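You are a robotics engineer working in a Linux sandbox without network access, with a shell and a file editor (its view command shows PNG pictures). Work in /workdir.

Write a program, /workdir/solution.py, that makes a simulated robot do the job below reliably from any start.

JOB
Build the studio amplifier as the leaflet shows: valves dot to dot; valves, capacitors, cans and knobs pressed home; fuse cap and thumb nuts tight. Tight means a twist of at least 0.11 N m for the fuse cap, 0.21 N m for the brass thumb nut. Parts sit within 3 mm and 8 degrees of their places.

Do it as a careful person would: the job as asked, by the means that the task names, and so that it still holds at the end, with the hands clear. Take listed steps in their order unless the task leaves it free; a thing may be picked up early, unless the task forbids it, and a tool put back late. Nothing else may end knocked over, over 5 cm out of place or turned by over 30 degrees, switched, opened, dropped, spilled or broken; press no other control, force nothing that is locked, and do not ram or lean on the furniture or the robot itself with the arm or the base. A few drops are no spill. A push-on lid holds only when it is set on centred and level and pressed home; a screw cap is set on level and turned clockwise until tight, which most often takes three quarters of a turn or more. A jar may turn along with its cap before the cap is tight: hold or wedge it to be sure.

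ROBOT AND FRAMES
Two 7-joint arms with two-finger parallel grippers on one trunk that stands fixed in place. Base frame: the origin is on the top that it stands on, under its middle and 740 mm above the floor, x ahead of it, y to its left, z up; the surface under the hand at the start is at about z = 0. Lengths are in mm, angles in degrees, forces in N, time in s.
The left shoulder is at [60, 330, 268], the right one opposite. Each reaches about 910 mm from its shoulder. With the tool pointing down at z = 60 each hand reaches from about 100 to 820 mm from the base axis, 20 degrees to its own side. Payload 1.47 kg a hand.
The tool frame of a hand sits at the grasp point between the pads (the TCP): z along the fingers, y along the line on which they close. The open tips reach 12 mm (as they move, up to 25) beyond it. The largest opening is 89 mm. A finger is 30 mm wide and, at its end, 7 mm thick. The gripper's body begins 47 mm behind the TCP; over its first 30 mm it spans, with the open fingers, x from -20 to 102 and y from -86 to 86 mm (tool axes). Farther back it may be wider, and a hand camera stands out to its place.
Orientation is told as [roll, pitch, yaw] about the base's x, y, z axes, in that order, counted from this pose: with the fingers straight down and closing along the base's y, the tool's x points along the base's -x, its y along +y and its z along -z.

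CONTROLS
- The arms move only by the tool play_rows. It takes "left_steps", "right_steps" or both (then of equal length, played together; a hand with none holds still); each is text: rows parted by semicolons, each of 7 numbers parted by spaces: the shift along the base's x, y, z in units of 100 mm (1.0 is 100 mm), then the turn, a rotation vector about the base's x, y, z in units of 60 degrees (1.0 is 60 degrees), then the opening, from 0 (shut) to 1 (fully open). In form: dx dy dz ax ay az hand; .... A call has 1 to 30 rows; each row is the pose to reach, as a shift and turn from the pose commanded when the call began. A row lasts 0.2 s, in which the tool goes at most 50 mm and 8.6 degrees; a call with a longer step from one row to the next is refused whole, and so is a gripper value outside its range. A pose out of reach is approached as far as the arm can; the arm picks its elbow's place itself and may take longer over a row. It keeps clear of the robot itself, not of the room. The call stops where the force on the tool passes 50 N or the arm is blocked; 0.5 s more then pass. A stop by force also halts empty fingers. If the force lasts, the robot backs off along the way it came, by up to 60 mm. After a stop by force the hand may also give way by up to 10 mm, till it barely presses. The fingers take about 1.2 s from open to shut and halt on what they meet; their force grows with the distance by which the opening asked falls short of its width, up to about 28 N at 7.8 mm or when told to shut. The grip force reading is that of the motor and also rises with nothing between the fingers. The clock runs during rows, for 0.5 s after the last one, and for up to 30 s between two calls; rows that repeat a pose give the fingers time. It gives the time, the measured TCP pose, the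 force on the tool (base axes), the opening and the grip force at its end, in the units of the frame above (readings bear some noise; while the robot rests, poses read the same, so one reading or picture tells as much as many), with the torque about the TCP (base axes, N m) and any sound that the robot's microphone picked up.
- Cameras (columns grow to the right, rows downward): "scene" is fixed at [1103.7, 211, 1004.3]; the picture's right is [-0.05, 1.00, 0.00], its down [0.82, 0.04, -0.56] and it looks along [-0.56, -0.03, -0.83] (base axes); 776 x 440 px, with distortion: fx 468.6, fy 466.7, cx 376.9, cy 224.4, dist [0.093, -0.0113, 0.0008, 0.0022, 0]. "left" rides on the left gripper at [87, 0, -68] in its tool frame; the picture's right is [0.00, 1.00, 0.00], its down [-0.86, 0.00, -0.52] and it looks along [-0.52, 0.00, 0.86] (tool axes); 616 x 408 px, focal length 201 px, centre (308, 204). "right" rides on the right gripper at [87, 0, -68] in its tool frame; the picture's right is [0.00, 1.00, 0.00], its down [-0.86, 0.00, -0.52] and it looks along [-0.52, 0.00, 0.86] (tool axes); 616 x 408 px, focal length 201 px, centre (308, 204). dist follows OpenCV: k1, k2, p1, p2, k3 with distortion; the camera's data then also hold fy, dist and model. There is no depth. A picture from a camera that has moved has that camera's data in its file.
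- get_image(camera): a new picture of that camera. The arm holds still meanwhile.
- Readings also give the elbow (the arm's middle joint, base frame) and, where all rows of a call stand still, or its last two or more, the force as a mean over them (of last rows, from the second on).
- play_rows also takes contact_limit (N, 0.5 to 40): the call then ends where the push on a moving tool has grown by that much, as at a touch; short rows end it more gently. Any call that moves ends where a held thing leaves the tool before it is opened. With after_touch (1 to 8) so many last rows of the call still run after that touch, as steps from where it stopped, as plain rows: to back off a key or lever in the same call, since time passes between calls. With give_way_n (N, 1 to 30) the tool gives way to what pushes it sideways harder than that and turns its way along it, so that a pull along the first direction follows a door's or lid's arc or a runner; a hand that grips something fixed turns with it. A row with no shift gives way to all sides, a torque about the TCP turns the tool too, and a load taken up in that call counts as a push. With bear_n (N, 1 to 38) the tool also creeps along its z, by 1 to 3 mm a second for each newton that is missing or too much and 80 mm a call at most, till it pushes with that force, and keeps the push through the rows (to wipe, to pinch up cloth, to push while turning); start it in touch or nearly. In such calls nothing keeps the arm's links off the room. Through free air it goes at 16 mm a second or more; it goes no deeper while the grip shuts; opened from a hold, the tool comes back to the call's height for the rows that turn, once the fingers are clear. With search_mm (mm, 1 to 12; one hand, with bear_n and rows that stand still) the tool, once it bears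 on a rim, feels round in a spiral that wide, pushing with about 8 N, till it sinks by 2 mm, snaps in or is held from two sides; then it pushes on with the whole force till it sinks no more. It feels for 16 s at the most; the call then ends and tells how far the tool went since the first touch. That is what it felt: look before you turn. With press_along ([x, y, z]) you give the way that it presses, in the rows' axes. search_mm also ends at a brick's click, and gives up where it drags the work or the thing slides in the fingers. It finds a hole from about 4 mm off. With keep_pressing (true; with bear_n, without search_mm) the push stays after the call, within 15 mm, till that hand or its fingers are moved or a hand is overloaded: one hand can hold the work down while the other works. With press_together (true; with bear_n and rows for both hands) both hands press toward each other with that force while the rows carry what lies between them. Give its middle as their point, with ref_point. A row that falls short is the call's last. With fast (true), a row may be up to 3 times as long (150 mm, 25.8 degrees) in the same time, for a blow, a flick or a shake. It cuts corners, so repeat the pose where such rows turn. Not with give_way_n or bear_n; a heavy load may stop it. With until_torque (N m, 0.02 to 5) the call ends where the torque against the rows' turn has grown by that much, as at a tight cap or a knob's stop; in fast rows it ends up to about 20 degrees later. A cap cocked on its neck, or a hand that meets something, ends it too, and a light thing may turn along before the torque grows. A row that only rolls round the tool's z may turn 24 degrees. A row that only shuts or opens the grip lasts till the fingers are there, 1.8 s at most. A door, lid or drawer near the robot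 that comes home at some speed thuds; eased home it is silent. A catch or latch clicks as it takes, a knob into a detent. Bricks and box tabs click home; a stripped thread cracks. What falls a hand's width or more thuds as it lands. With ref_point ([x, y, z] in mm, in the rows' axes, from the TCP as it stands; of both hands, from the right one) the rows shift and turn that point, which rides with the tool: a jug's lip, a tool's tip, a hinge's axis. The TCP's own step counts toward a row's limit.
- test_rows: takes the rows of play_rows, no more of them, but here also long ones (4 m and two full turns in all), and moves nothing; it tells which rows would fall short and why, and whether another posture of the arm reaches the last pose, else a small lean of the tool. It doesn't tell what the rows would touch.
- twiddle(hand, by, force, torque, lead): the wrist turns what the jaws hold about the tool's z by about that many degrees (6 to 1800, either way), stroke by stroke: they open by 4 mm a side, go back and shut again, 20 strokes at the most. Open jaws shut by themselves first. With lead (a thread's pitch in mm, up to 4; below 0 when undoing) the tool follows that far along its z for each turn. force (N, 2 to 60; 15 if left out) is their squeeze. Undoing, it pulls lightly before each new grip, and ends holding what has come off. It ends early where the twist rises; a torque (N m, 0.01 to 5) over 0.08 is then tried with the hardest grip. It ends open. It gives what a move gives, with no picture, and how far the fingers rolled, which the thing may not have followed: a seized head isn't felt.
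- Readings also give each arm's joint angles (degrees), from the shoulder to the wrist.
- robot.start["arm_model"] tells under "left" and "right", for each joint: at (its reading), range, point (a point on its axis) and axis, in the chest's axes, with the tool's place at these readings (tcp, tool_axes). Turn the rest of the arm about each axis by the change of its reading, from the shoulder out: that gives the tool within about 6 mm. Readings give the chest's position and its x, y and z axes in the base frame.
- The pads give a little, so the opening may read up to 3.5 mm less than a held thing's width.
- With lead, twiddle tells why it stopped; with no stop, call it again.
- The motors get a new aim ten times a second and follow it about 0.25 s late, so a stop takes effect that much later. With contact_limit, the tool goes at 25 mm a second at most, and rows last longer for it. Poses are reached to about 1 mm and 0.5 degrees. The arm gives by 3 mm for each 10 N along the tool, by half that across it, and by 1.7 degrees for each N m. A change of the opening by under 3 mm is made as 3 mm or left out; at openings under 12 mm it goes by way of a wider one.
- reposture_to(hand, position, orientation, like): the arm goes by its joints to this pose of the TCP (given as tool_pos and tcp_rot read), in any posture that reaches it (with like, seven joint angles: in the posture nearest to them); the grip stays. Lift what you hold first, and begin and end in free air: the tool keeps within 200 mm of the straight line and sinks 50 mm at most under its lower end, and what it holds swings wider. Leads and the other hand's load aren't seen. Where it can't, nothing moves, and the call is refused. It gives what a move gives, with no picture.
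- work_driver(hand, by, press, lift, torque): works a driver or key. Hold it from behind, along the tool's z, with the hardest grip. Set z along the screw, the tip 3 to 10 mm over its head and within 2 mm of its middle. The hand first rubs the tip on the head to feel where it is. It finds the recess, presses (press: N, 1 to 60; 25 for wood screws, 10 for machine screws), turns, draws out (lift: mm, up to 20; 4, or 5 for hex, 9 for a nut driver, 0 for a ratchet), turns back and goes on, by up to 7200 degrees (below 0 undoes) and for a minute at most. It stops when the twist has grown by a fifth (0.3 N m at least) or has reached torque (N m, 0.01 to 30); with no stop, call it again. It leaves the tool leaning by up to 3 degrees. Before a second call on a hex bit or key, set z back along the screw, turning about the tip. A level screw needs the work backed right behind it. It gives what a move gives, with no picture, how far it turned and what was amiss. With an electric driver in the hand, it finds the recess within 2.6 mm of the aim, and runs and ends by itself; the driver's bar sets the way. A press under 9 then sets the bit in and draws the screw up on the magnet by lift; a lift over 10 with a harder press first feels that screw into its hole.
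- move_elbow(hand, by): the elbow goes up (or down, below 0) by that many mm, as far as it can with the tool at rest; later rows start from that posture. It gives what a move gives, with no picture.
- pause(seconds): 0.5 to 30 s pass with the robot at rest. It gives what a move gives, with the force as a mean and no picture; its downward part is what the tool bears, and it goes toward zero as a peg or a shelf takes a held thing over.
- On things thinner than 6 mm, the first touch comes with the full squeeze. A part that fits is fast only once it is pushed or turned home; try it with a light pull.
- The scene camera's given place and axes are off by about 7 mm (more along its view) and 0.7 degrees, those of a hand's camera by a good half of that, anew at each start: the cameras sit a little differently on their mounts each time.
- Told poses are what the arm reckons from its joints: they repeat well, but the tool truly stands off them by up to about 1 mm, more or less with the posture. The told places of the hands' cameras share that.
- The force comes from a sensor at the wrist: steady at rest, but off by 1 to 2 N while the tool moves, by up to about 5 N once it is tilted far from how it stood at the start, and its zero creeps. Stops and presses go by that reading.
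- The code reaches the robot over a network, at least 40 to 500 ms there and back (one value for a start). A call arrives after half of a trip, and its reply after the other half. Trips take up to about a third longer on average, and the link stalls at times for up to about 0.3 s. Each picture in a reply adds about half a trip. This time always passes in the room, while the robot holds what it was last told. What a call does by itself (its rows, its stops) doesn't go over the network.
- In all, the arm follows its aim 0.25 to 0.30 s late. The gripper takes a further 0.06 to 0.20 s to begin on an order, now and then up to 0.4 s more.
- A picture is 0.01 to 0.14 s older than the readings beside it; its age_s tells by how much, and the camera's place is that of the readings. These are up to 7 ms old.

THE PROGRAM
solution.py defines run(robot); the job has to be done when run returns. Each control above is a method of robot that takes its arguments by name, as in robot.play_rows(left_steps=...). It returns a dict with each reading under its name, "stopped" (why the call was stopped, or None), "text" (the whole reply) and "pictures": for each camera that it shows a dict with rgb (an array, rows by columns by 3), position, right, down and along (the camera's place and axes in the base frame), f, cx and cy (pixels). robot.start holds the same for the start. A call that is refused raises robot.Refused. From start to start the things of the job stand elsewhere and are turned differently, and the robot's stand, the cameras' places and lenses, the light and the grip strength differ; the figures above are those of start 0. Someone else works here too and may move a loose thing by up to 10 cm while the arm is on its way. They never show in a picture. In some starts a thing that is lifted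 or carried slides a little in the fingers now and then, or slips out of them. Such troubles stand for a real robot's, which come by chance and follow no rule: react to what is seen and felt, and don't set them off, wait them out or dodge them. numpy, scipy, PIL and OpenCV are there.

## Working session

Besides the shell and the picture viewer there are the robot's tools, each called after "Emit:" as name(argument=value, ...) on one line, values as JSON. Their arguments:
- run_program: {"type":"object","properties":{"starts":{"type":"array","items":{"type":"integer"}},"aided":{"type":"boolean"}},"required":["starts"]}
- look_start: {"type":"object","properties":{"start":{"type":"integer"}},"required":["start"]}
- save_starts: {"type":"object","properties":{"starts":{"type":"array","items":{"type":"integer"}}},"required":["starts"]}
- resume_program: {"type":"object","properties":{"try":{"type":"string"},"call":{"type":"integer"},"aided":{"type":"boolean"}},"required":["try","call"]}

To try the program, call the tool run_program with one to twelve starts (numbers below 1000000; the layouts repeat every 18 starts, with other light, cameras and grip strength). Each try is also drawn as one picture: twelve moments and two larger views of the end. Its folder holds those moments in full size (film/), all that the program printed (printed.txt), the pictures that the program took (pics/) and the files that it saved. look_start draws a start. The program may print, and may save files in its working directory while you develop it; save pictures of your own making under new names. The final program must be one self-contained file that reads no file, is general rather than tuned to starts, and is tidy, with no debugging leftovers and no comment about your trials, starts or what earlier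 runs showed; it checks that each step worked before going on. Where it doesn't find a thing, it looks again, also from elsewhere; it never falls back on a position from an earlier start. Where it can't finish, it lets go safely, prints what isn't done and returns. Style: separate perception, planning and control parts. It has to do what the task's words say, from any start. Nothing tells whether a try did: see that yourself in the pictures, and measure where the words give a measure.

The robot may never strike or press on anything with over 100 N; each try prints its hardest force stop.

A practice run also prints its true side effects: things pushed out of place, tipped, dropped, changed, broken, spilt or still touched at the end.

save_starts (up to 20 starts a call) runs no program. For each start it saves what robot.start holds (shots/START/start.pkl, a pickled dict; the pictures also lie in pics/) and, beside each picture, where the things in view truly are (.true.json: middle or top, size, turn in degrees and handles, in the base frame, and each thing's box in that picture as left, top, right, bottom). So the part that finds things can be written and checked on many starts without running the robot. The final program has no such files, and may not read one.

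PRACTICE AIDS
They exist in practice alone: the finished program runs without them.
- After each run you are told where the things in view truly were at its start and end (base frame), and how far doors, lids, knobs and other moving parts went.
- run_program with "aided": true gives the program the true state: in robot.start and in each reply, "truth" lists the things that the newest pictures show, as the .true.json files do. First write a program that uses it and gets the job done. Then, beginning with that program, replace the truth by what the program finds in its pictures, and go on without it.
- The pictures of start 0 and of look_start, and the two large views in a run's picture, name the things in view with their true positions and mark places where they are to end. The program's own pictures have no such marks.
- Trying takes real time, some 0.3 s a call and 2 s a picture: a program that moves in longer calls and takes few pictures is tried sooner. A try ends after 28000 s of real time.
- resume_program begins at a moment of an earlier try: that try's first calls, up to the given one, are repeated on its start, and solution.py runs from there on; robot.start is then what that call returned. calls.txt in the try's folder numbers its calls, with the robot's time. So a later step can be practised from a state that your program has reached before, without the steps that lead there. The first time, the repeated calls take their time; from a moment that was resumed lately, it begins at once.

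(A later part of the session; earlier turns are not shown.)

```bash
cd /workdir; export OMP_NUM_THREADS=1 OPENBLAS_NUM_THREADS=1; ./mk.sh; (python mock.py 0 1 2 3 4 5 6 7 8 > o1.txt 2>&1 &) ; (python mock.py 9 10 11 12 13 14 15 16 17 > o2.txt 2>&1 &); cat src/10_geometry.py src/20_robot_shape.py src/30_kit.py src/35_parts.py
```

```text
"""Builds the studio amplifier of the leaflet with two arms.

The file has five parts: geometry, the kit's dimensions, perception, planning and control, followed by the job itself.
Lengths are in mm and angles in degrees; a pose is a 4 x 4 matrix in the base frame unless something else is said.
"""
from contextlib import suppress
from dataclasses import dataclass, field, replace
from functools import cached_property, lru_cache
from itertools import product

import cv2
import numpy as np
from scipy import ndimage
from scipy.spatial.transform import Rotation

# ======================================================================================================================
# Geometry
# ======================================================================================================================

X, Y, Z = np.eye(3)
FINGERS_DOWN = np.diag([-1.0, 1.0, -1.0])


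def norm(v):
    return np.linalg.norm(v, axis=-1)


def unit(v):
    v = np.asarray(v, float)
    return v / np.maximum(norm(v), 1e-9)[..., None]


def wrap(angle):
    return (angle + 180) % 360 - 180


def ramp(value, none, full):
    return np.clip((value - none) / (full - none), 0, 1)


def turn(axis, angle):
    """Rotation matrix about an axis."""
    return Rotation.from_rotvec(unit(axis) * angle, degrees=True).as_matrix()


def rotation_vector(matrix):
    return Rotation.from_matrix(matrix).as_rotvec(degrees=True)


def angle_between(a, b):
    return np.degrees(np.arccos(np.clip(np.sum(unit(a) * unit(b), axis=-1), -1, 1)))


def bearing(v):
    """Direction of a vector seen from above."""
    return np.degrees(np.arctan2(v[1], v[0]))


def spokes(angles):
    """Level unit vectors at these bearings."""
    a = np.radians(angles)
    return np.stack([np.cos(a), np.sin(a), np.zeros_like(a)], axis=-1)


def pose_of(position=(0, 0, 0), axes=np.eye(3)):
    pose = np.eye(4)
    pose[:3, :3], pose[:3, 3] = axes, position
    return pose


def place(pose, points):
    """Points of a body's own frame in the frame that its pose is given in."""
    return np.asarray(points, float) @ pose[:3, :3].T + pose[:3, 3]


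def unplace(pose, points):
    return (np.asarray(points, float) - pose[:3, 3]) @ pose[:3, :3]


def inverse(pose):
    return pose_of(-pose[:3, 3] @ pose[:3, :3], pose[:3, :3].T)


def shifted(pose, shift):
    return pose_of(pose[:3, 3] + shift, pose[:3, :3])


def swung(pose, rotation, centre):
    """The pose turned about a point."""
    return pose_of(rotation @ (pose[:3, 3] - centre) + centre, rotation @ pose[:3, :3])


def spun(pose, angle):
    """The pose turned about its own z."""
    return pose @ pose_of(axes=turn(Z, angle))


def pose_gap(a, b):
    """How far apart two poses are, counting a degree as a mm."""
    return max(norm(a[:3, 3] - b[:3, 3]), norm(rotation_vector(a[:3, :3] @ b[:3, :3].T)))


def least_turn(a, b):
    """The smallest rotation that takes direction a to direction b."""
    axis = np.cross(a, b)
    if norm(axis) < 1e-9:
        axis = np.cross(a, X if abs(a[0]) < 0.9 else Y)
    return turn(axis, angle_between(a, b))


def tool_axes(heading, lean=0.0):
    """A tool that points down with its camera behind the fingers; leaning swings the fingers forward."""
    return turn(Z, heading) @ turn(Y, -lean) @ FINGERS_DOWN


def heading_of(tool):
    return bearing(tool[:3, 1]) - 90


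@dataclass(eq=False)
class Solid:
    """An upright prism of its own frame with rounded sides: a box, or a cylinder if rounded all the way."""
    pose: np.ndarray
    half: np.ndarray
    rounding: float = 0.0

    @staticmethod
    def box(low, high):
        low, high = np.array(low, float), np.array(high, float)
        return Solid(pose_of((low + high) / 2), (high - low) / 2)

    @staticmethod
    def cylinder(x, y, bottom, top, radius):
        return Solid(pose_of((x, y, (bottom + top) / 2)), np.array([radius, radius, (top - bottom) / 2]), radius)

    @staticmethod
    def rod(start, end, radius):
        pose = pose_of(start, least_turn(Z, end - start))
        return Solid.cylinder(0, 0, -radius, norm(end - start) + radius, radius).placed(pose)

    def placed(self, pose):
        return Solid(pose @ self.pose, self.half, self.rounding)

    def distance(self, points):
        """Signed distance from the surface, below zero inside."""
        q = np.abs(unplace(self.pose, points))
        a, b = q[..., 0] - (self.half[0] - self.rounding), q[..., 1] - (self.half[1] - self.rounding)
        side = np.hypot(np.maximum(a, 0), np.maximum(b, 0)) + np.minimum(np.maximum(a, b), 0) - self.rounding
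        end = q[..., 2] - self.half[2]
        return np.hypot(np.maximum(side, 0), np.maximum(end, 0)) + np.minimum(np.maximum(side, end), 0)

    def entry(self, eye, points):
        """At what share of the way from the eye to each point the solid begins; infinite if the line misses it."""
        origin = unplace(self.pose, eye)
        ray = unplace(self.pose, points) - origin
        ray = np.where(np.abs(ray) < 1e-9, 1e-9, ray)
        a, b = (-self.half - origin) / ray, (self.half - origin) / ray
        enter, leave = np.minimum(a, b).max(axis=-1), np.maximum(a, b).min(axis=-1)
        if self.rounding:
            square = ray[..., 0] ** 2 + ray[..., 1] ** 2
            middle = -(ray[..., :2] @ origin[:2]) / square
            reach = np.sqrt(np.maximum(middle ** 2 - (origin[:2] @ origin[:2] - self.rounding ** 2) / square, 0))
            enter, leave = np.maximum(enter, middle - reach), np.minimum(leave, middle + reach)
        return np.where((enter < leave) & (leave > 0), enter, np.inf)

    def skin(self, spacing):
        """Points all over the surface of the enclosing box."""
        ticks = [np.linspace(-h, h, int(np.ceil(2 * h / spacing)) + 1) for h in self.half]
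        grid = np.stack(np.meshgrid(*ticks), axis=-1).reshape(-1, 3)
        grid = grid[np.isclose(np.abs(grid), self.half).any(axis=1)]
        if self.rounding:
            grid[:, :2] *= np.minimum(1, self.rounding / np.maximum(norm(grid[:, :2]), 1e-9))[:, None]
        return place(self.pose, grid)


def clearance(solids, points, horizon=40.0):
    """Distance of each point from the nearest solid, as far as the horizon."""
    flat = points.reshape(-1, 3)
    least = np.full(len(flat), float(horizon))
    low, high = flat.min(axis=0, initial=np.inf), flat.max(axis=0, initial=-np.inf)
    for solid in solids:
        extent = np.abs(solid.pose[:3, :3]) @ solid.half + horizon
        if (solid.pose[:3, 3] + extent < low).any() or (solid.pose[:3, 3] - extent > high).any():
            continue
        near = np.flatnonzero(np.abs(flat[:, 2] - solid.pose[2, 3]) < extent[2])
        near = near[(np.abs(flat[near, :2] - solid.pose[:2, 3]) < extent[:2]).all(axis=1)]
        least[near] = np.minimum(least[near], solid.distance(flat[near]))
    return least.reshape(points.shape[:-1])


def free_range(solids, eye, points):
    """How far the eye sees toward each point before a solid begins."""
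    share = np.full(points.shape[:-1], np.inf)
    for solid in solids:
        share = np.minimum(share, solid.entry(eye, points))
    return share * norm(points - eye)


# ======================================================================================================================
# Dimensions: the robot
# ======================================================================================================================

FULL_OPENING = 88.8
CAMERA_IN_TOOL = np.array([87.3, 0.0, -68.0])
CAMERA_TILT = 31.1                                   # between the fingers and the hand camera's line of sight
SHOULDERS = {"left": np.array([60.0, 330.0, 268.0]), "right": np.array([60.0, -330.0, 268.0])}

MAST = [Solid.cylinder(-2, 0, 0, 44, 50),            # between the arms: foot, neck, bracket and tube
        Solid.box((-45, -32, 40), (38, 32, 90)),
        Solid.box((-142, -30, 85), (69, 30, 112)),
        Solid.cylinder(0, 0, 0, 700, 30).placed(pose_of((-4, 0, 110), turn(Y, -17)))]
COLUMNS = [Solid.cylinder(x, y, 0, 330, 68) for x, y, _ in SHOULDERS.values()]
BENCH = Solid.box((-1500, -1500, -100), (1500, 1500, 0))


def fingertip(opening):
    """How far the fingers reach beyond the TCP at an opening."""
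    return 55 * np.sqrt(1 - ((opening - 18) / 110) ** 2) - 30


def finger_solids(opening):
    """The two fingers with their links, in the tool's frame."""
    tip, pad = fingertip(opening), opening / 2
    steps = [(15, 0, 7, tip - 12, tip), (15, 0, 12, tip - 37, tip - 12), (15, 3, 22, tip - 50, tip - 37),
             (19, 8, 41, -77, tip - 50)]
    return [Solid.box((-x, min(s * (pad + a), s * (pad + b)), low), (x, max(s * (pad + a), s * (pad + b)), high))
            for x, a, b, low, high in steps for s in (-1, 1)]


HAND_SOLIDS = [Solid.box((-20, -50, -77), (20, 50, -47)),        # palm
               Solid.box((-33, -54, -150), (33, 54, -72)),       # housing
               Solid.box((-62, -21, -135), (-33, 21, -82)),      # the box on its front
               Solid.box((20, -38, -90), (66, 38, -47)),         # the camera's bracket
               Solid.box((66, -26, -100), (104, 26, -47)),       # camera
               Solid.box((33, -15, -150), (95, 15, -90)),        # the camera's stalk
               Solid.cylinder(0, 0, -280, -150, 52)]             # wrist


# ======================================================================================================================
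# Dimensions: the kit
# ======================================================================================================================

@dataclass
class Edges:
    """Points on a body's edges, each with the edge's direction, the normals of the two faces that meet there, and
    the side on which the picture is brighter (zero where that is not known)."""
    points: np.ndarray
    tangents: np.ndarray
    faces: np.ndarray
    brighter: np.ndarray

    @staticmethod
    def join(pieces):
        return Edges(*(np.concatenate([getattr(piece, name) for piece in pieces]) for name in Edges.__annotations__))

    @staticmethod
    def circle(centre, radius, brighter=0, faces=((0, 1), (0, 1)), spacing=3.0):
        """A level circle; brighter is +1 for outside, and each face is given as its (outward, upward) normal."""
        count = max(8, int(2 * np.pi * radius / spacing))
        out = spokes(np.arange(count) * 360 / count)
        normals = np.stack([a * out + b * Z for a, b in faces], axis=1)
        return Edges(np.array(centre) + radius * out, np.cross(Z, out), normals, brighter * out)

    @staticmethod
    def rectangle(half_length, half_width, height, brighter=0, faces=((0, 1), (0, 1)), spacing=6.0):
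        pieces = []
        for out, distance, half in zip(spokes([0, 90, 180, 270]), [half_length, half_width] * 2,
                                       [half_width, half_length] * 2):
            along = np.cross(Z, out)
            points = distance * out + height * Z + np.arange(spacing / 2 - half, half, spacing)[:, None] * along
            each = np.ones((len(points), 1))
            normals = np.stack([each * (a * out + b * Z) for a, b in faces], axis=1)
            pieces.append(Edges(points, each * along, normals, each * brighter * out))
        return Edges.join(pieces)

    def where(self, chosen):
        return Edges(self.points[chosen], self.tangents[chosen], self.faces[chosen], self.brighter[chosen])

    def facing(self, eye):
        """The edges that a convex body shows to an eye given in its own frame."""
        return self.where(np.einsum("nfk,nk->nf", self.faces, unit(eye - self.points)).max(axis=1) > 0.12)


# The chassis' frame stands on the bench under its middle, with x toward the fuse holder and y toward the back.
PLATE = 50.0
CAPACITOR_SOCKETS = [(-22, 68), (34, 68)]
DRIVER_SOCKETS = [(-135, -68), (-70, -68)]
OUTPUT_SOCKETS = [(0, 0), (62, 0)]
RECTIFIER_SOCKET = (-62, 0)
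SHAFTS = [(-8, -68), (40, -68), (88, -68)]
FUSE_HOLDER = (140, -68)
POSTS = [(100, 0), (-100, 0)]
OPEN_RINGS = [*CAPACITOR_SOCKETS, *OUTPUT_SOCKETS, RECTIFIER_SOCKET]
RING_RADII = (16.8, 22.3)

CHASSIS_SHAPES = [Solid.box((-170, -105, 0), (170, 105, PLATE)),
                  Solid.box((-156, 40, PLATE), (-75, 100, 122)), Solid.box((84, 41, PLATE), (156, 99, 116)),
                  Solid.cylinder(*FUSE_HOLDER, PLATE, 77, 8.5),
                  *(Solid.cylinder(*at, PLATE, 59, 18.5) for at in DRIVER_SOCKETS),
                  *(Solid.cylinder(*at, PLATE, 66, 3) for at in SHAFTS),
                  *(Solid.cylinder(*at, PLATE, 166, 6) for at in POSTS),
                  *(Solid.cylinder(*at, 166, 183, 3) for at in POSTS)]


def printed_edges():
    """What is printed on the chassis' plate: its border, the rings round the sockets and the dots before them."""
    pieces = [Edges.rectangle(167.7, 102.6, PLATE, -1)]
    pieces += [Edges.circle((*at, PLATE), RING_RADII[0], -1) for at in OPEN_RINGS]
    pieces += [Edges.circle((*at, PLATE), RING_RADII[1], +1) for at in OPEN_RINGS + DRIVER_SOCKETS]
    for x, y in [*OUTPUT_SOCKETS, RECTIFIER_SOCKET, *DRIVER_SOCKETS]:
        pieces.append(Edges.circle((x, y - 25, PLATE), 3.9, -1))
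    return Edges.join(pieces)


@dataclass(eq=False)
class Fixture:
    """The chassis or a tray. Its first shape is the box on whose top parts may rest."""
    shapes: list
    edges: Edges
    holes: list = ()
    pose: np.ndarray = None

    @property
    def solids(self):
        return [shape.placed(self.pose) for shape in self.shapes]

    @property
    def top(self):
        return 2 * self.shapes[0].half[2]

    def at(self, pose):
        return replace(self, pose=pose)


def tray(half_length, half_width, holes=()):
    rim = Edges.rectangle(half_length, half_width, TRAY_TOP, faces=((0, 1), (1, 0)))
    return Fixture([Solid.box((-half_length, -half_width, 0), (half_length, half_width, TRAY_TOP))],
                   Edges.join([rim, *(Edges.circle((x, y, TRAY_TOP), 9, +1, spacing=2) for x, y in holes)]), holes)


TRAY_TOP = 20.0
CHASSIS = Fixture(CHASSIS_SHAPES, printed_edges())
VALVE_TRAY = tray(105, 140, [(-75, -100), (0, -100), (75, -100), (-40, 0), (50, 0), (-60, 100), (30, 100)])
SMALL_TRAY = tray(120, 150)

class Curve:
    """A smooth surface of revolution, given by (radius, height) pairs from the bottom up."""

    def __init__(self, *profile, brighter=+1):
        profile, self.brighter = np.array(profile, float), brighter
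        run = np.r_[0, np.cumsum(norm(np.diff(profile, axis=0)))]
        at = np.linspace(0, run[-1], int(run[-1] / 2.5) + 2)
        rings = np.stack([np.interp(at, run, column) for column in profile.T], axis=1)
        slope = unit(np.gradient(rings, axis=0))[:, None, :, None]
        out = spokes(np.arange(0, 360, 10))
        self.points = rings[:, None, :1] * out + rings[:, None, 1:] * Z
        self.normals = slope[:, :, 1] * out - slope[:, :, 0] * Z

    def contour(self, eye):
        """Where the surface turns away from an eye."""
        table = np.dstack([np.sum(self.normals * (eye - self.points), axis=-1), self.points, self.normals])
        found = []
        for a, b in ((table[:-1], table[1:]), (table, np.roll(table, 1, axis=1))):
            crossing = a[..., 0] * b[..., 0] < 0
            a, b = a[crossing], b[crossing]
            found.append(a + (b - a) * (a[:, :1] / (a[:, :1] - b[:, :1])))
        points, normals = np.split(np.concatenate(found)[:, 1:], 2, axis=1)
        return Edges(points, unit(np.cross(normals, points - eye)), np.stack([normals] * 2, axis=1),
                     self.brighter * normals)


def dome(radius, height, top):
    return [(radius * np.cos(a), height + (top - height) * np.sin(a)) for a in np.linspace(0, 1.45, 8)]


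def top_rim(radius, height):
    return Edges.circle((0, 0, height), radius, faces=((0, 1), (1, 0)), spacing=2.5)


def bottom_rim(radius, height, brighter=+1):
    return Edges.circle((0, 0, height), radius, brighter, faces=((0, -1), (1, 0)), spacing=2.5)


def waist(radius, height):
    return Edges.circle((0, 0, height), radius, faces=((1, 0), (1, 0)), spacing=2.5)


def disc(radius, height, brighter=0, x=0):
    return Edges.circle((x, 0, height), radius, brighter, spacing=2.0)


@dataclass
class Mark:
    """What tells which way round a part is: points that show lighter than some others beside them."""
    light: np.ndarray
    dark: np.ndarray
    normal: np.ndarray
    least_contrast: float
    band: tuple              # the heights between which the part's outline lies near the mark

    @property
    def face(self):
        return ("foot", "side", "top")[int(self.normal[2]) + 1]


def dot(radius):
    """The white dot on a valve's base."""
    def patch(*sizes):
        flat = np.concatenate([size * spokes(np.arange(0, 360, 30)) for size in sizes])
        return radius * spokes(np.degrees(flat[:, 0] / radius) - 90) + (29.6 + flat[:, 1:2]) * Z

    return Mark(patch(1.2, 2.8), patch(6, 7), -Y, 0.12, (14, 42))


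def beside(points, shift):
    return np.vstack([points + shift, points - shift])


POINTER_LINE = np.array([(0, y, 18.45) for y in np.arange(3.5, 8.1, 0.75)])
POINTER = Mark(beside(POINTER_LINE, 1.8 * X), POINTER_LINE, Z, 0.03, (17, 19))
PIN_LINES = beside(np.arange(0, 10)[:, None] * Z, 6 * X)
PINS = Mark(PIN_LINES, np.vstack([beside(PIN_LINES, 3 * X), beside(PIN_LINES, 3 * Y)]), -Z, 0.08, (12, 30))


@dataclass(eq=False)
class Kind:
    """A sort of part. Its frame has its origin at its foot, z along its axis and a valve's dot toward -y."""
    name: str
    solids: list
    curves: list
    rims: list
    cues: list               # (point, colour): what pictures show there; the first one is searched for
    shows: float             # the least share of its outline that a close picture of it shows
    sunk: float = 0.0        # how deep it stands in a tray's hole
    mark: Mark = None

    @cached_property
    def height(self):
        return max(solid.pose[2, 3] + solid.half[2] for solid in self.solids)

    @cached_property
    def radius(self):
        return max(solid.half[1] for solid in self.solids)

    @property
    def width(self):
        return 2 * self.radius

    def marked_on(self, *faces):
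        return self.mark is not None and self.mark.face in faces

    @property
    def keyed(self):
        """Whether its socket takes it only the right way round."""
        return self.marked_on("side", "foot")

    @cached_property
    def surround(self):
        """Points beside the first cue that lie clear of the part."""
        reach = np.max([solid.half for solid in self.solids], axis=0) + 7
        return self.cues[0][0] + reach * spokes([0, 90, 180, 270])

    def outline(self, eye):
        return Edges.join([rim.facing(eye) for rim in self.rims] + [curve.contour(eye) for curve in self.curves])


def stack(*steps):
    """Cylinders on one another, each as (radius, top), from the foot up."""
    return [Solid.cylinder(0, 0, bottom, top, radius)
            for bottom, (radius, top) in zip([0] + [top for _, top in steps], steps)]


def on_axis(*cues):
    return [(height * Z, colour) for height, colour in cues]


KNOB = Kind("knob", stack((13, 18)), [Curve((12.5, 0), (12.5, 15))], [bottom_rim(12.6, 0.6), disc(9.2, 17.9, -1)],
            on_axis((5, "dim"), (18, "brass")), 0.38, mark=POINTER)
FUSE = Kind("fuse", stack((5, 38)), [Curve((4.8, 0), (4.8, 37), brighter=0)], [top_rim(4.8, 37.6), bottom_rim(4.8, 0.5, 0)],
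            on_axis((35, "detail"), (26, "detail"), (17, "detail")), 0.24, sunk=15)
CAP = Kind("fuse cap", stack((12.7, 26)), [Curve((12.4, 0), (12.4, 25))], [top_rim(12.4, 25.6), bottom_rim(12.4, 0.5)],
           on_axis((13, "red"), (3, "red"), (23, "red")), 0.36)
CAPACITOR = Kind("capacitor", stack((9, 13), (16.5, 85)), [Curve((15.7, 18), (15.7, 84))],
                 [top_rim(15.9, 84), disc(13.2, 85), bottom_rim(16.2, 14.3)],
                 on_axis((48, "blue"), (30, "blue"), (66, "blue"), (13, "dark")), 0.36, sunk=13, mark=PINS)
DRIVER = Kind("driver valve", stack((9, 14), (14.5, 38), (13.5, 80)),
              [Curve((14.1, 15), (14.1, 38)), Curve((13.4, 38), *dome(13.5, 68, 80.4))],
              [bottom_rim(14.2, 15), top_rim(14.4, 38.3), waist(12.8, 41.2), disc(9.8, 69.5), disc(11.8, 75)],
              on_axis((26, "dark"), (48, "dim"), (58, "dim"), (72, "detail")), 0.25, sunk=14, mark=dot(14.0))
CAN = Kind("shield can", stack((21.8, 74)), [Curve((20.7, 0), (20.7, 74), brighter=0)],
           [top_rim(20.9, 74), disc(7.7, 74, +1), bottom_rim(20.8, 0.6, 0)],
           [(74 * Z, "dark"), *((74 * Z + 15 * out, "metal") for out in spokes([0, 90, 180, 270]))], 0.31)
OUTPUT = Kind("output valve", stack((9, 14), (16.5, 45), (22.5, 98), (15, 117)),
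              [Curve((16.4, 15), (16.4, 39)),
               Curve((15, 39), (16.8, 50), (20.8, 66), (22.6, 79), (20.9, 88), (15.6, 98), *dome(14.3, 104, 118))],
              [bottom_rim(16.4, 15), top_rim(16.3, 39.4), waist(15, 42.5), disc(12, 97.8), disc(12.8, 111.8)],
              on_axis((26, "brown"), (58, "dim"), (76, "dim"), (108, "detail")), 0.23, sunk=14, mark=dot(16.5))
RECTIFIER = Kind("rectifier valve", stack((9, 14), (16.5, 39), (18, 107)),
                 [Curve((16.4, 15), (16.4, 39)), Curve((15.2, 39), (18.1, 47), *dome(18, 91, 108))],
                 [bottom_rim(16.4, 15), top_rim(16.2, 39.5), waist(15.5, 41), disc(12, 90.8), disc(15.5, 101)],
                 on_axis((26, "red"), (58, "dim"), (74, "dim"), (98, "detail")), 0.23, sunk=14, mark=dot(16.5))
GUARD = Kind("valve guard", [Solid.box((-116, -28, 0), (116, 28, 21))], [],
             [Edges.rectangle(116, 28, 21, faces=((0, 1), (1, 0)), spacing=4),
              *(disc(3.6, 21, x=x) for x, _ in POSTS)],
             [(np.array([x, y, 18.0]), "dim") for x in (0, -110, 110) for y in (0, -20, 20)], 0.48)
NUT = Kind("thumb nut", stack((14.3, 16)), [Curve((14, 7), (14, 15), brighter=0)],
           [top_rim(13.8, 15.5), bottom_rim(13.9, 7, 0), disc(3, 15.9, +1)],
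           [(13 * Z, "brass"), *((16 * Z + 9 * out, "brass") for out in spokes([0, 90, 180, 270]))], 0.22)

STOCK = {VALVE_TRAY: [CAPACITOR, DRIVER, OUTPUT] * 2 + [RECTIFIER],
         SMALL_TRAY: [KNOB] * 3 + [FUSE, CAP, GUARD] + [CAN, NUT] * 2}
```

```bash
cd /workdir; cat src/40_views.py src/50_finding.py src/55_bench.py
```

```text
# ======================================================================================================================
# Perception: pictures and outlines
# ======================================================================================================================

COLOURS = ["blue", "red", "brown", "dark", "dim", "brass", "metal", "wood", "detail"]


@dataclass
class Mount:
    """What has been learned about a camera: how it sits off its told place, and how it shows the white plate."""
    error: np.ndarray = field(default_factory=pose_of)
    white: np.ndarray = field(default_factory=lambda: np.ones(3))


class View:
    """A picture with the camera that took it and whatever of the hand stands in its way."""

    def __init__(self, picture, mount, blind=()):
        self.rgb, self.focal = picture["rgb"], picture["f"]
        self.centre = np.array([picture["cx"], picture["cy"]]) - 0.5
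        if "dist" in picture:
            given = np.array([[self.focal, 0, self.centre[0]], [0, picture["fy"], self.centre[1]], [0, 0, 1]])
            wanted = np.array([[self.focal, 0, self.centre[0]], [0, self.focal, self.centre[1]], [0, 0, 1]])
            self.rgb = cv2.undistort(self.rgb, given, np.array(picture["dist"], float), None, wanted)
        axes = Rotation.from_matrix(np.array([picture["right"], picture["down"], picture["along"]]).T).as_matrix()
        self.told, self.mount, self.blind = pose_of(picture["position"], axes), mount, list(blind)

    @property
    def pose(self):
        return self.told @ self.mount.error

    @property
    def eye(self):
        return self.pose[:3, 3]

    def project(self, points):
        """Pixels of the points; those behind the camera land outside the picture."""
        local = unplace(self.pose, points)
        return np.where(local[..., 2:] > 10, local[..., :2] / np.maximum(local[..., 2:], 10) * self.focal + self.centre, -99)

    def contains(self, pixels, border=2):
        height, width = self.rgb.shape[:2]
        return ((pixels >= border) & (pixels < np.array([width, height]) - 1 - border)).all(axis=-1)

    def sees(self, points, solids=()):
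        unhidden = free_range([*self.blind, *solids], self.eye, points) > norm(points - self.eye) - 1.5
        return self.contains(self.project(points)) & unhidden

    def depths(self, solids, coarse):
        """The depth at which the solids begin, for a coarser picture."""
        height, width = self.rgb.shape[:2]
        pixels = np.stack(np.meshgrid(np.arange(0, width + coarse, coarse), np.arange(0, height + coarse, coarse)), axis=-1)
        rays = np.dstack([(pixels - self.centre) / self.focal, np.ones(pixels.shape[:2])])
        depths = free_range([*self.blind, *solids], self.eye, place(self.pose, rays)) / norm(rays)
        return np.minimum(depths, 5000).astype(np.float32)

    def read(self, image, pixels):
        """An image of the picture's size, read between its pixels."""
        flat = np.asarray(pixels, np.float32).reshape(-1, 2)
        rows = np.resize(flat, (len(flat) // 1024 + 1, 1024, 2))
        values = cv2.remap(image, rows, None, cv2.INTER_LINEAR, borderMode=cv2.BORDER_REPLICATE)
        return values.reshape(-1, *image.shape[2:])[:len(flat)].reshape(pixels.shape[:-1] + image.shape[2:])

    def at(self, image, points):
        return self.read(image, self.project(points))

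    @cached_property
    def tones(self):
        """Brightness and two colour differences, scaled so that a step looks alike in light and in shade."""
        r, g, b = np.moveaxis(np.log(cv2.GaussianBlur(self.rgb.astype(np.float32), (0, 0), 0.6) + 40), -1, 0)
        return np.dstack([(r + g + b) / 3, 0.7 * (r - g), 0.45 * (r + g - 2 * b)])

    @cached_property
    def colours(self):
        """For each kind of surface, how much (0 to 1) every pixel looks like it."""
        r, g, b = np.moveaxis(cv2.GaussianBlur((self.rgb / self.mount.white).astype(np.float32), (0, 0), 0.7) + 0.02, -1, 0)
        light, redness, blueness = np.maximum(r, np.maximum(g, b)), np.log(r / g), np.log(b / g)
        contrast = norm(self.tones - cv2.medianBlur(self.tones, 5)) + norm(self.tones - cv2.blur(self.tones, (9, 9)))
        maps = {"blue": ramp(blueness - redness, 0.25, 0.5),
                "red": ramp(redness, 0.45, 0.7) * ramp(blueness, -0.45, -0.25),
                "brown": ramp(redness, 0.22, 0.38) * ramp(blueness, -0.15, -0.3) * ramp(light, 0.6, 0.45),
                "dark": ramp(light, 0.45, 0.16) * ramp(abs(redness), 0.55, 0.35),
                "dim": ramp(light, 0.6, 0.38),
                "brass": np.maximum(ramp(blueness, -0.45, -0.65) * ramp(light, 0.28, 0.4), ramp(g, 1.05, 1.15)),
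                "metal": ramp(blueness, -0.2, -0.1) * ramp(light, 0.35, 0.5),
                "wood": ramp(redness, 0.06, 0.13) * ramp(abs(blueness + 0.33), 0.25, 0.17) * ramp(light, 0.42, 0.55),
                "detail": ramp(cv2.blur(contrast, (3, 3)), 0.03, 0.1)}
        return (255 * np.dstack([maps[name] for name in COLOURS])).astype(np.uint8)


class EdgeProbe:
    """Short scans across a body's expected edges in several views, and how they move when the body or camera does."""
    STEP = 0.5

    def __init__(self, edges_for, pose, views, solids, reach):
        self.offsets = np.arange(-reach, reach + 0.01, self.STEP)
        scans = [self.scan(edges_for(unplace(pose, view.eye)), pose, view, solids) for view in views]
        self.strength, self.body, self.camera = (np.concatenate(column) for column in zip(*scans))
        self.view_index = np.concatenate([np.full(len(scan[0]), i) for i, scan in enumerate(scans)])

    def scan(self, edges, pose, view, solids):
        points = place(pose, edges.points)
        seen = np.flatnonzero(view.sees(points, solids))
        seen = seen[np.unique(view.project(points[seen]) // 2 @ (1, 1000), return_index=True)[1]]
        points, camera = points[seen], view.pose
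        across = unit(np.cross(edges.tangents[seen] @ pose[:3, :3].T, points - view.eye))
        polarity = np.sign(np.sum(across * (edges.brighter[seen] @ pose[:3, :3].T), axis=1))
        local, local_across = unplace(camera, points), across @ camera[:3, :3]
        gain = (view.focal / local[:, 2] / norm(local_across[:, :2]))[:, None]
        steps = np.r_[self.offsets[:2] - 2 * self.STEP, self.offsets, self.offsets[-2:] + 2 * self.STEP]
        normal = unit(local_across[:, None, :2])
        pixels = view.project(points)[:, None] + steps[:, None] * normal
        one, other = (view.read(view.tones, pixels + side * normal[..., ::-1] * (1, -1)) for side in (-0.8, 0.8))
        rise = (one[:, 4:] + other[:, 4:] - one[:, :-4] - other[:, :-4]) / 2
        strength = np.maximum(norm(rise) - 0.8 * norm(one - other)[:, 2:-2], 0)
        strength *= ramp(rise[..., 0] * polarity[:, None], -0.03, 0)
        return (strength, gain * np.hstack([across, np.cross(points - pose[:3, 3], across)]),
                -gain * np.hstack([local_across, np.cross(local, local_across)]))

    @cached_property
    def peaks(self):
        """Offsets and weights (0 to 1) of the edges that each scan crosses."""
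        before, here, after = self.strength[:, :-2], self.strength[:, 1:-1], self.strength[:, 2:]
        is_peak = (here > before) & (here >= after)
        shift = 0.5 * (before - after) / np.minimum(before - 2 * here + after, -1e-6)
        weight = is_peak * here ** 2 / (here ** 2 + 0.09 ** 2)
        order = np.argsort(-weight, axis=1)[:, :5]
        offsets = self.offsets[1:-1] + self.STEP * np.clip(shift, -1, 1)
        return np.take_along_axis(offsets, order, 1), np.take_along_axis(weight, order, 1)

    def match(self, moved, width):
        """Where each scan finds its edge near the expected offset, and how well (0 to 1)."""
        offsets, weight = self.peaks
        weight = weight * np.exp(-0.5 * ((offsets - moved[:, None]) / width) ** 2)
        return np.sum(weight * offsets, axis=1) / (weight.sum(axis=1) + 1e-9), weight.max(axis=1)

    def search(self, motion):
        """The step whose motion brings most scans onto an edge, found by narrowing rounds of trials."""
        offsets, weight = self.peaks
        table = (weight[:, None] * np.exp(-0.5 * ((offsets[:, None] - self.offsets[:, None]) / 1.2) ** 2)).max(axis=2)
        chance, size = np.random.default_rng(0), motion.shape[1]
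        best = np.zeros((1, size))
        for spread, count in ((1.2, 100 * size), (0.45, 8 * size), (0.2, 8 * size)):
            trials = np.vstack([best, (best + spread * chance.normal(size=(count, *best.shape))).reshape(-1, size)])
            column = np.rint((trials @ motion.T - self.offsets[0]) / self.STEP).astype(int)
            hits = table[np.arange(len(table)), np.clip(column, 0, table.shape[1] - 1)]
            best = trials[np.argsort(0.004 * np.sum(trials ** 2, axis=1) - hits.mean(axis=1))[:6]]
        return best[0]


def freedom(shifts=(), turns=(), pivot=(0, 0, 0)):
    """The ways in which a fit may move a body, each as large as the doubt about it: shifts (mm), and turns (degrees)
    about a pivot that is given from the body's origin."""
    turns = [np.r_[np.cross(pivot, v), v] for v in np.radians(turns)]
    return np.array([np.r_[v, 0, 0, 0] for v in shifts] + turns).reshape(-1, 6).T


def nudged(pose, twist):
    return pose_of(pose[:3, 3] + twist[:3], Rotation.from_rotvec(twist[3:]).as_matrix() @ pose[:3, :3])


@dataclass
class Fit:
    pose: np.ndarray
    support: float           # the share of the expected edges that the pictures show
    count: int               # how many points on them could be seen


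def fit_outline(edges_for, pose, views, solids, body_freedom, reaches=(8, 4, 3), mount_freedom=freedom()):
    """Moves a body (and, if allowed, the mount of the views' camera) until its edges lie on those of the pictures."""
    split = body_freedom.shape[1]
    total = np.zeros(split + mount_freedom.shape[1])
    quality = np.zeros(0)
    for reach in reaches:
        probe = EdgeProbe(edges_for, pose, views, solids, reach)
        motion = np.hstack([probe.body @ body_freedom, probe.camera @ mount_freedom])
        if len(motion) < 8:
            return Fit(pose, 0.0, len(motion))
        step = probe.search(motion) if reach > 4 else np.zeros_like(total)
        for width in np.geomspace(min(reach / 3, 1.6), 0.7, 8):
            found, quality = probe.match(motion @ step, width)
            weighted = motion.T * quality / (2 * width ** 2)
            step = np.linalg.solve(weighted @ motion + np.eye(len(step)), weighted @ found - total)
        total += step
        pose = nudged(pose, body_freedom @ step[:split])
        if len(step) > split:
            views[0].mount.error = views[0].mount.error @ nudged(pose_of(), mount_freedom @ step[split:])
    return Fit(pose, float(quality.mean()), len(quality))


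# ======================================================================================================================
# Perception: the chassis and the trays
# ======================================================================================================================

def spot_chassis(views):
    """A rough pose of the chassis from the pattern of its rings, or None."""
    cell, (x0, x1, y0, y1) = 2.5, (-100, 1000, -650, 750)
    plane = np.stack(np.meshgrid(np.arange(x0, x1, cell), np.arange(y0, y1, cell), [PLATE], indexing="ij"), -1)[:, :, 0]
    radius = np.hypot(*np.mgrid[-11:12, -11:12]) * cell
    ring = cv2.GaussianBlur(1 - ((radius > RING_RADII[0]) & (radius < RING_RADII[1])).astype(np.float32), (0, 0), 0.8)
    best_score, best_pose = 0.33, None
    for view in views:
        pixels = view.project(plane)
        flat = view.read(view.rgb.min(axis=2).astype(np.float32), pixels)
        flat[:, ::2] += 4                               # keeps blank regions from matching anything
        likeness = np.pad(cv2.matchTemplate(flat, ring, cv2.TM_CCOEFF_NORMED), 11) * view.contains(pixels)
        likeness = ndimage.maximum_filter(np.maximum(likeness, 0), 3)
        peaks = np.argwhere((likeness > 0.3) & (likeness == ndimage.maximum_filter(likeness, 9)))
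        peaks = peaks[np.argsort(-likeness[tuple(peaks.T)])[:400]]
        rings = np.array([(x, y, 0) for x, y in OPEN_RINGS + DRIVER_SOCKETS], float)
        for yaw, anchor in product(range(0, 360, 2), rings[2:5]):
            cells = peaks[:, None] + np.rint(((rings - anchor) @ turn(Z, yaw).T)[:, :2] / cell).astype(int)
            scores = likeness[tuple(np.moveaxis(np.clip(cells, 0, np.array(likeness.shape) - 1), -1, 0))].mean(axis=1)
            if len(scores) and scores.max() > best_score:
                middle = plane[tuple(peaks[scores.argmax()])] * (1, 1, 0) - turn(Z, yaw) @ anchor
                best_score, best_pose = scores.max(), pose_of(middle, turn(Z, yaw))
    return best_pose


def fit_fixture(fixture, views, solids, doubt, calibrate=False):
    """Fits a fixture by its edges; with views from all round, also the mount of their camera."""
    body = freedom([doubt * X, doubt * Y], [doubt / 3 * Z])
    mount = freedom(3 * np.eye(3), 0.5 * np.eye(3)) if calibrate else freedom()
    reaches = (14, 8, 4, 3) if doubt > 5 else (6, 3)
    return fit_outline(fixture.edges.facing, fixture.pose, views, [*solids, *fixture.solids], body, reaches, mount)


def white_of(chassis, views):
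    """The colour that a camera gives to white, judged by the cream of the bare plate."""
    spots = place(chassis.pose, [(x, y, PLATE) for x in range(-40, 130, 10) for y in (-38, 34)])
    colours = np.concatenate([view.at(view.rgb, spots[view.sees(spots, chassis.solids)]) for view in views])
    return np.median(colours, axis=0) / (1.05, 1.0, 0.9)


def spot_trays(views, solids):
    """For each of the two wooden trays that shows, its likeliest pose and the likeliest one crosswise to that."""
    cell = 5.0
    plane = np.stack(np.meshgrid(np.arange(-100, 1100, cell), np.arange(-650, 800, cell), [TRAY_TOP], indexing="ij"), -1)[:, :, 0]
    votes, seen = np.zeros(plane.shape[:2]), np.full(plane.shape[:2], 1e-12)
    for view in views:
        weight = view.sees(plane, solids) / norm(plane - view.eye) ** 2
        wood, grey = np.moveaxis(view.at(view.colours, plane)[..., [COLOURS.index("wood"), COLOURS.index("metal")]] / 255, -1, 0)
        votes, seen = votes + weight * (wood - grey), seen + weight
    wood = np.clip(2 * votes / seen, -1, 1).astype(np.float32)
    around = np.stack([*np.mgrid[-45:46, -45:46] * cell, np.zeros((91, 91))], axis=-1)
    found = []
    for fixture, yaw in product((VALVE_TRAY, SMALL_TRAY), range(0, 180, 3)):
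        beyond = (np.abs(around @ turn(Z, yaw)) - fixture.shapes[0].half)[..., :2].max(axis=-1)
        inner, outer = (beyond < 0) & (beyond > -20), (beyond > 0) & (beyond < 20)
        pattern = inner / inner.sum() + 0.5 * (beyond < 0) / (beyond < 0).sum() - 1.5 * outer / outer.sum()
        scores = cv2.filter2D(wood, -1, pattern.astype(np.float32), borderType=cv2.BORDER_CONSTANT) / 3
        best = np.unravel_index(scores.argmax(), scores.shape)
        found.append((scores[best], fixture, pose_of(plane[best] * (1, 1, 0), turn(Z, yaw))))
    guesses = {}
    for score, fixture, pose in sorted(found, key=lambda entry: -entry[0]):
        near = [other for other, poses in guesses.items() if norm(poses[0][:3, 3] - pose[:3, 3]) < 200]
        if score > 0.3 and not near and fixture not in guesses:
            guesses[fixture] = [pose]
        elif near == [fixture] and all(abs(pose[:3, 0] @ other[:3, 0]) < 0.5 for other in guesses[fixture]):
            guesses[fixture].append(pose)
    return guesses


def fit_tray(fixture, guesses, views, solids):
    """The tray where its rim and holes show best, starting from each guess and from half a turn further."""
    fits = [fit_fixture(fixture.at(spun(pose, yaw)), views, solids, 8) for pose in guesses for yaw in (0, 180)]
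    return fixture.at(max(fits, key=lambda fit: fit.support).pose)

# ======================================================================================================================
# Perception: loose parts
# ======================================================================================================================

@dataclass(eq=False)
class Part:
    kind: Kind
    pose: np.ndarray
    score: float = 1.0
    examined: bool = False   # whether it has been looked at closely from all round
    oriented: bool = False   # whether it is known which way round it is
    failed: tuple = ()       # the grasps to which the hands found no way

    @property
    def axis(self):
        return self.pose[:3, 2]

    @property
    def middle(self):
        return place(self.pose, self.kind.height / 2 * Z)

    @property
    def upright(self):
        return angle_between(self.axis, Z) < 6

    @property
    def solids(self):
        return [solid.placed(self.pose) for solid in self.kind.solids]

    def overlaps(self, solids):
        """Whether it would have to lie inside these solids."""
        kind = self.kind
        radius = min(kind.radius, (kind.height - kind.sunk) / 2, 14)
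        core = np.linspace(kind.sunk + radius, kind.height - radius, 6)[:, None] * Z
        return clearance(solids, place(self.pose, core)).min() < radius - 5


class ColourVolume:
    """For every cell of a block of space, how far the views that see it agree on each colour."""
    CELL = 4.0

    def __init__(self, views, solids, centre, half_span):
        self.origin = np.array([centre[0] - half_span, centre[1] - half_span, 1.0])
        self.shape = np.array([2 * half_span // self.CELL, 2 * half_span // self.CELL, 40], int)
        cells = (self.origin + self.CELL * np.indices(self.shape).reshape(3, -1).T).astype(np.float32)
        votes, total = np.zeros((len(cells), len(COLOURS)), np.float32), np.full(len(cells), 0.6, np.float32)
        for view in views:
            pose = view.pose.astype(np.float32)
            local = (cells - pose[:3, 3]) @ pose[:3, :3]
            pixels = local[:, :2] * (view.focal / np.maximum(local[:, 2:], 1)) + view.centre.astype(np.float32)
            seen = np.flatnonzero(view.contains(pixels) & (local[:, 2] > 60))
            seen = seen[view.read(ndimage.minimum_filter(view.depths(solids, 4), 2), pixels[seen] / 4) > local[seen, 2] - 3]
            aslant = ramp(norm(cells[seen, :2] - pose[:2, 3]) / pose[2, 3], -0.1, 0.45)
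            weight = aslant * np.minimum(1.1, 1.4 * view.focal / local[seen, 2]) ** 2
            votes[seen] += view.read(view.colours, pixels[seen]) * weight[:, None]
            total[seen] += weight
        self.agreement = votes / (255 * total[:, None])

    def read(self, points, colour):
        cells = np.clip(np.rint((points - self.origin) / self.CELL).astype(int), 0, self.shape - 1)
        return self.agreement[np.ravel_multi_index(np.moveaxis(cells, -1, 0), self.shape), COLOURS.index(colour)]

    def likeness(self, kind, feet, axes):
        """How well a kind's colours show, for parts at these places."""
        shown = [self.read(feet + axes @ point, colour) for point, colour in kind.cues]
        around = [self.read(feet + axes @ point, kind.cues[0][1]) for point in kind.surround]
        return np.exp(np.log(np.array(shown) + 0.1).mean(axis=0)) - 0.1 - 0.4 * np.mean(around, axis=0)

    def guesses(self, kind, ways, count, ground):
        """The likeliest distinct poses of a kind that rests in one of these ways."""
        point, colour = kind.cues[0]
        plan = self.origin * (1, 1, 0) + self.CELL * np.indices([*self.shape[:2], 1]).reshape(3, -1).T
        level, found = ground(plan), []
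        for axes, height in ways:
            cues = plan + (level + height + (axes @ point)[2])[:, None] * Z
            feet = cues[(level + height >= 0) & (self.read(cues, colour) > 0.15)] - axes @ point
            scores = self.likeness(kind, feet, axes)
            best = np.argsort(-scores)[:3000 // len(ways) + 30]
            found += [Part(kind, pose_of(feet[i], axes), scores[i]) for i in best if scores[i] > 0.12]
        found.sort(key=lambda part: -part.score)
        ends = np.array([[part.pose[:3, 3], place(part.pose, kind.cues[-1][0])] for part in found])
        chosen, free = [], np.ones(len(found), bool)
        while free.any() and len(chosen) < count:
            best = int(np.argmax(free))
            chosen.append(found[best])
            free &= norm(ends - ends[best]).max(axis=1) > min(16, 1.5 * kind.radius)
        return chosen


def resting_ways(kind):
    """The axes and the height of the foot, in groups: a part stands (perhaps in a hole), lies or leans."""
    if kind is GUARD:
        return [[(turn(Z, yaw), 0) for yaw in range(0, 180, 4)]]
    groups = [[(np.eye(3), -sunk) for sunk in {0, kind.sunk}],
              [(turn(Z, yaw) @ turn(Y, 90), kind.radius) for yaw in range(0, 360, 10)]]
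    if kind.height > 75:
        groups.append([(turn(Z, yaw) @ turn(Y, tilt), height)
                       for yaw in range(0, 360, 12) for tilt in (22, 34, 48, 66) for height in (3, 10)])
    return groups


def plausibility(axis):
    """Parts mostly stand or lie, and seldom lean."""
    return 1.0 if axis[2] > 0.9999 else 0.9 if abs(axis[2]) < 0.15 else 0.8


def fit_part(part, views, solids, doubt):
    """The part where its outline fits the views best, scored by how much of that outline shows."""
    kind, pose = part.kind, part.pose
    if part.axis[2] > 0.9999:
        ways = freedom([doubt * X, doubt * Y], [doubt / 2 * Z] if kind is GUARD else [])
    elif abs(part.axis[2]) < 0.15:
        across = np.cross(Z, part.axis)
        ways = freedom([2 * doubt * part.axis, doubt * across, 0.7 * Z], [1.5 * doubt * Z, 1.5 * across],
                       part.middle - pose[:3, 3])
    else:
        ways = freedom(doubt * np.eye(3), 1.5 * doubt * pose[:3, :2].T, part.middle - pose[:3, 3])
    fit = fit_outline(kind.outline, pose, views, solids, ways, (8, 4, 3) if doubt > 2 else (5, 3))
    return Part(kind, fit.pose, fit.support * fit.count / (fit.count + 10))


def fit_held(part, tool, pivot, view, solids):
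    """A part in the fingers where it fits a view best, and whether it has slid between the pads or swung about them."""
    (x, y, z), pivot = tool[:3, :3].T, pivot - part.pose[:3, 3]
    fits = [fit_outline(part.kind.outline, part.pose, [view], solids,
                        freedom([slid * x, 0.4 * y, slid * z], [1.4 * slid * y, 0.4 * x, 0.4 * z], pivot), reaches)
            for slid, reaches in ((1, (5, 3)), (6, (14, 8, 4, 3)))]
    slid = fits[1].support > 1.2 * fits[0].support
    return Part(part.kind, fits[slid].pose, fits[slid].support), slid


def variants(part):
    """Poses that are easily mistaken for that of a lying or leaning part."""
    cue = place(part.pose, part.kind.cues[0][0])
    if abs(part.axis[2]) < 0.15:
        poses = [swung(part.pose, turn(Z, yaw), cue) for yaw in (0, 180)]
        poses = [shifted(pose, shift * part.axis) for pose in poses for shift in (-24, -6, 6, 24)]
    else:
        poses = [swung(part.pose, turn(axis, 10), cue) for axis in spokes(np.arange(0, 360, 60))]
    return [Part(part.kind, pose) for pose in poses]


def find_parts(wanted, views, solids, centre, half_span, ground):
    """The parts that show within a square of the bench, as many of each kind as are wanted at the most."""
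    volume = ColourVolume(views, solids, centre, half_span)

    def judge(guess):
        near = sorted(views, key=lambda view: norm(view.eye - guess.middle) + 1e4 * ~view.sees(guess.middle, solids))
        part = fit_part(guess, near[:5], solids, 3)
        if 0.97 < part.axis[2] < 0.9999:
            return Part(part.kind, part.pose, 0.0)
        likeness = volume.likeness(part.kind, part.pose[:3, 3], part.pose[:3, :3])
        part.score *= np.sqrt(max(likeness, 0)) * plausibility(part.axis) * (not part.overlaps(solids))
        return part

    candidates = []
    for kind in dict.fromkeys(wanted):
        for rank, ways in enumerate(resting_ways(kind)):
            count = (60 if kind is FUSE else 3 * wanted.count(kind) + 3) // (2 if rank else 1)
            parts = sorted(map(judge, volume.guesses(kind, ways, count, ground)), key=lambda part: -part.score)
            if rank and kind.height > 75:
                parts += [judge(guess) for part in parts[:2] if part.score > 0.08 for guess in variants(part)]
            candidates += parts
    found, wanted = [], list(wanted)
    for part in sorted(candidates, key=lambda part: -part.score):
        if part.kind in wanted and part.score > 0.1 and not part.overlaps([s for other in found for s in other.solids]):
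            wanted.remove(part.kind)
            found.append(part)
    return found


# ======================================================================================================================
# Perception: which way round a part is
# ======================================================================================================================

def mark_contrast(part, view, solids):
    """For each turn of the part about its axis, how plainly a view shows its mark there, and what that counts for."""
    mark = part.kind.mark

    def near_mark(eye):
        edges = part.kind.outline(eye)
        return edges.where((edges.points[:, 2] > mark.band[0]) & (edges.points[:, 2] < mark.band[1]))

    pose = fit_outline(near_mark, part.pose, [view], solids, freedom(1.5 * part.pose[:3, :2].T), (4, 3)).pose
    turns = Rotation.from_euler("z", np.arange(360)[:, None], degrees=True).as_matrix().transpose(0, 2, 1)
    light, dark = place(pose, mark.light @ turns), place(pose, mark.dark @ turns)
    sight = view.eye - light.mean(axis=1)
    squareness = np.sum(unit(sight) * (mark.normal @ turns @ pose[:3, :3].T), axis=1)
    weight = ramp(squareness, 0.12, 0.6) * np.minimum(1, 170 / norm(sight)) ** 2 * view.sees(light.mean(axis=1), solids)
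    return view.at(view.tones, light)[..., 0].mean(axis=1) - view.at(view.tones, dark)[..., 0].mean(axis=1), weight


def read_mark(part, views, solids, within=180):
    """By how much the part's frame has to turn about its axis to lie on its mark, or None if no mark shows."""
    contrasts, weights = zip(*(mark_contrast(part, view, solids) for view in views))
    plainness = np.sum(np.multiply(contrasts, weights), axis=0) / (np.sum(weights, axis=0) + 0.15)
    best = int(np.argmax(plainness * (np.abs(wrap(np.arange(360))) <= within)))
    if plainness[best] < part.kind.mark.least_contrast:
        return None
    hump = best + np.arange(-15, 16)
    return wrap(np.average(hump, weights=np.maximum(plainness[hump % 360] - 0.6 * plainness[best], 0)))

# ======================================================================================================================
# Perception: what is known of the bench
# ======================================================================================================================

class Bench:
    """The chassis, the trays and the parts where they were last seen."""

    def __init__(self):
        self.chassis = None
        self.trays = {}          # by their models
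        self.loose = []
        self.fitted = []         # in the chassis' frame

    @property
    def fixtures(self):
        return [self.chassis, *self.trays.values()] if self.chassis else []

    @property
    def assembly(self):
        return [Part(part.kind, self.chassis.pose @ part.pose) for part in self.fitted]

    def solids(self, without=None):
        things = [*self.fixtures, *self.assembly, *(part for part in self.loose if part is not without)]
        return [BENCH, *MAST, *COLUMNS, *(solid for thing in things for solid in thing.solids)]

    def obstacles(self, without=None):
        """The solids, and the room that the hands keep out of: all that is low till both trays have been surveyed,
        and then the strip behind the work where the leaflet leans."""
        if len(self.trays) < len(STOCK):
            return [*self.solids(), Solid.box((-200, -900, 0), (1200, 900, 195))]
        valves, small = self.trays[VALVE_TRAY], self.trays[SMALL_TRAY]
        along = small.pose[:3, 3] - valves.pose[:3, 3]
        frame = pose_of(valves.pose[:3, 3] + along / 2, turn(Z, bearing(along)))
        rear = unplace(frame, small.solids[0].skin(300))[:, 1].max()
        strip = Solid.box((-120, 0, -20), (norm(along) / 2 + 270, 60, 310))
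        return [*self.solids(without), strip.placed(frame @ pose_of((rear + 45) * Y, turn(X, -28)))]

    def ground(self, points):
        """The height of what parts would rest on at these points."""
        level = np.zeros(len(points))
        for fixture in self.fixtures:
            level[fixture.solids[0].distance(points * (1, 1, 0) + Z) < 0] = fixture.top
        return level

    @property
    def missing(self):
        kinds = [kind for kinds in STOCK.values() for kind in kinds]
        for part in [*self.loose, *self.fitted]:
            kinds.remove(part.kind)
        return kinds

    def tray_of(self, kind):
        return next(self.trays[model] for model, kinds in STOCK.items() if kind in kinds)

    def add(self, part):
        """Takes in a part that was found. Till its mark is read, it counts as packed square to its tray;
        a capacitor that stands in its hole is taken to be so."""
        if not part.upright:
            level = unplace(part.pose, part.pose[:3, 3] + np.cross(Z, part.axis))
            part.pose = spun(part.pose, bearing(level) - 90)
        elif part.kind is not GUARD:
            part.pose = pose_of(part.pose[:3, 3], self.tray_of(part.kind).pose[:3, :3])
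            part.oriented = part.kind is CAPACITOR and 0 < part.pose[2, 3] < TRAY_TOP - 5
        self.loose.append(part)
```

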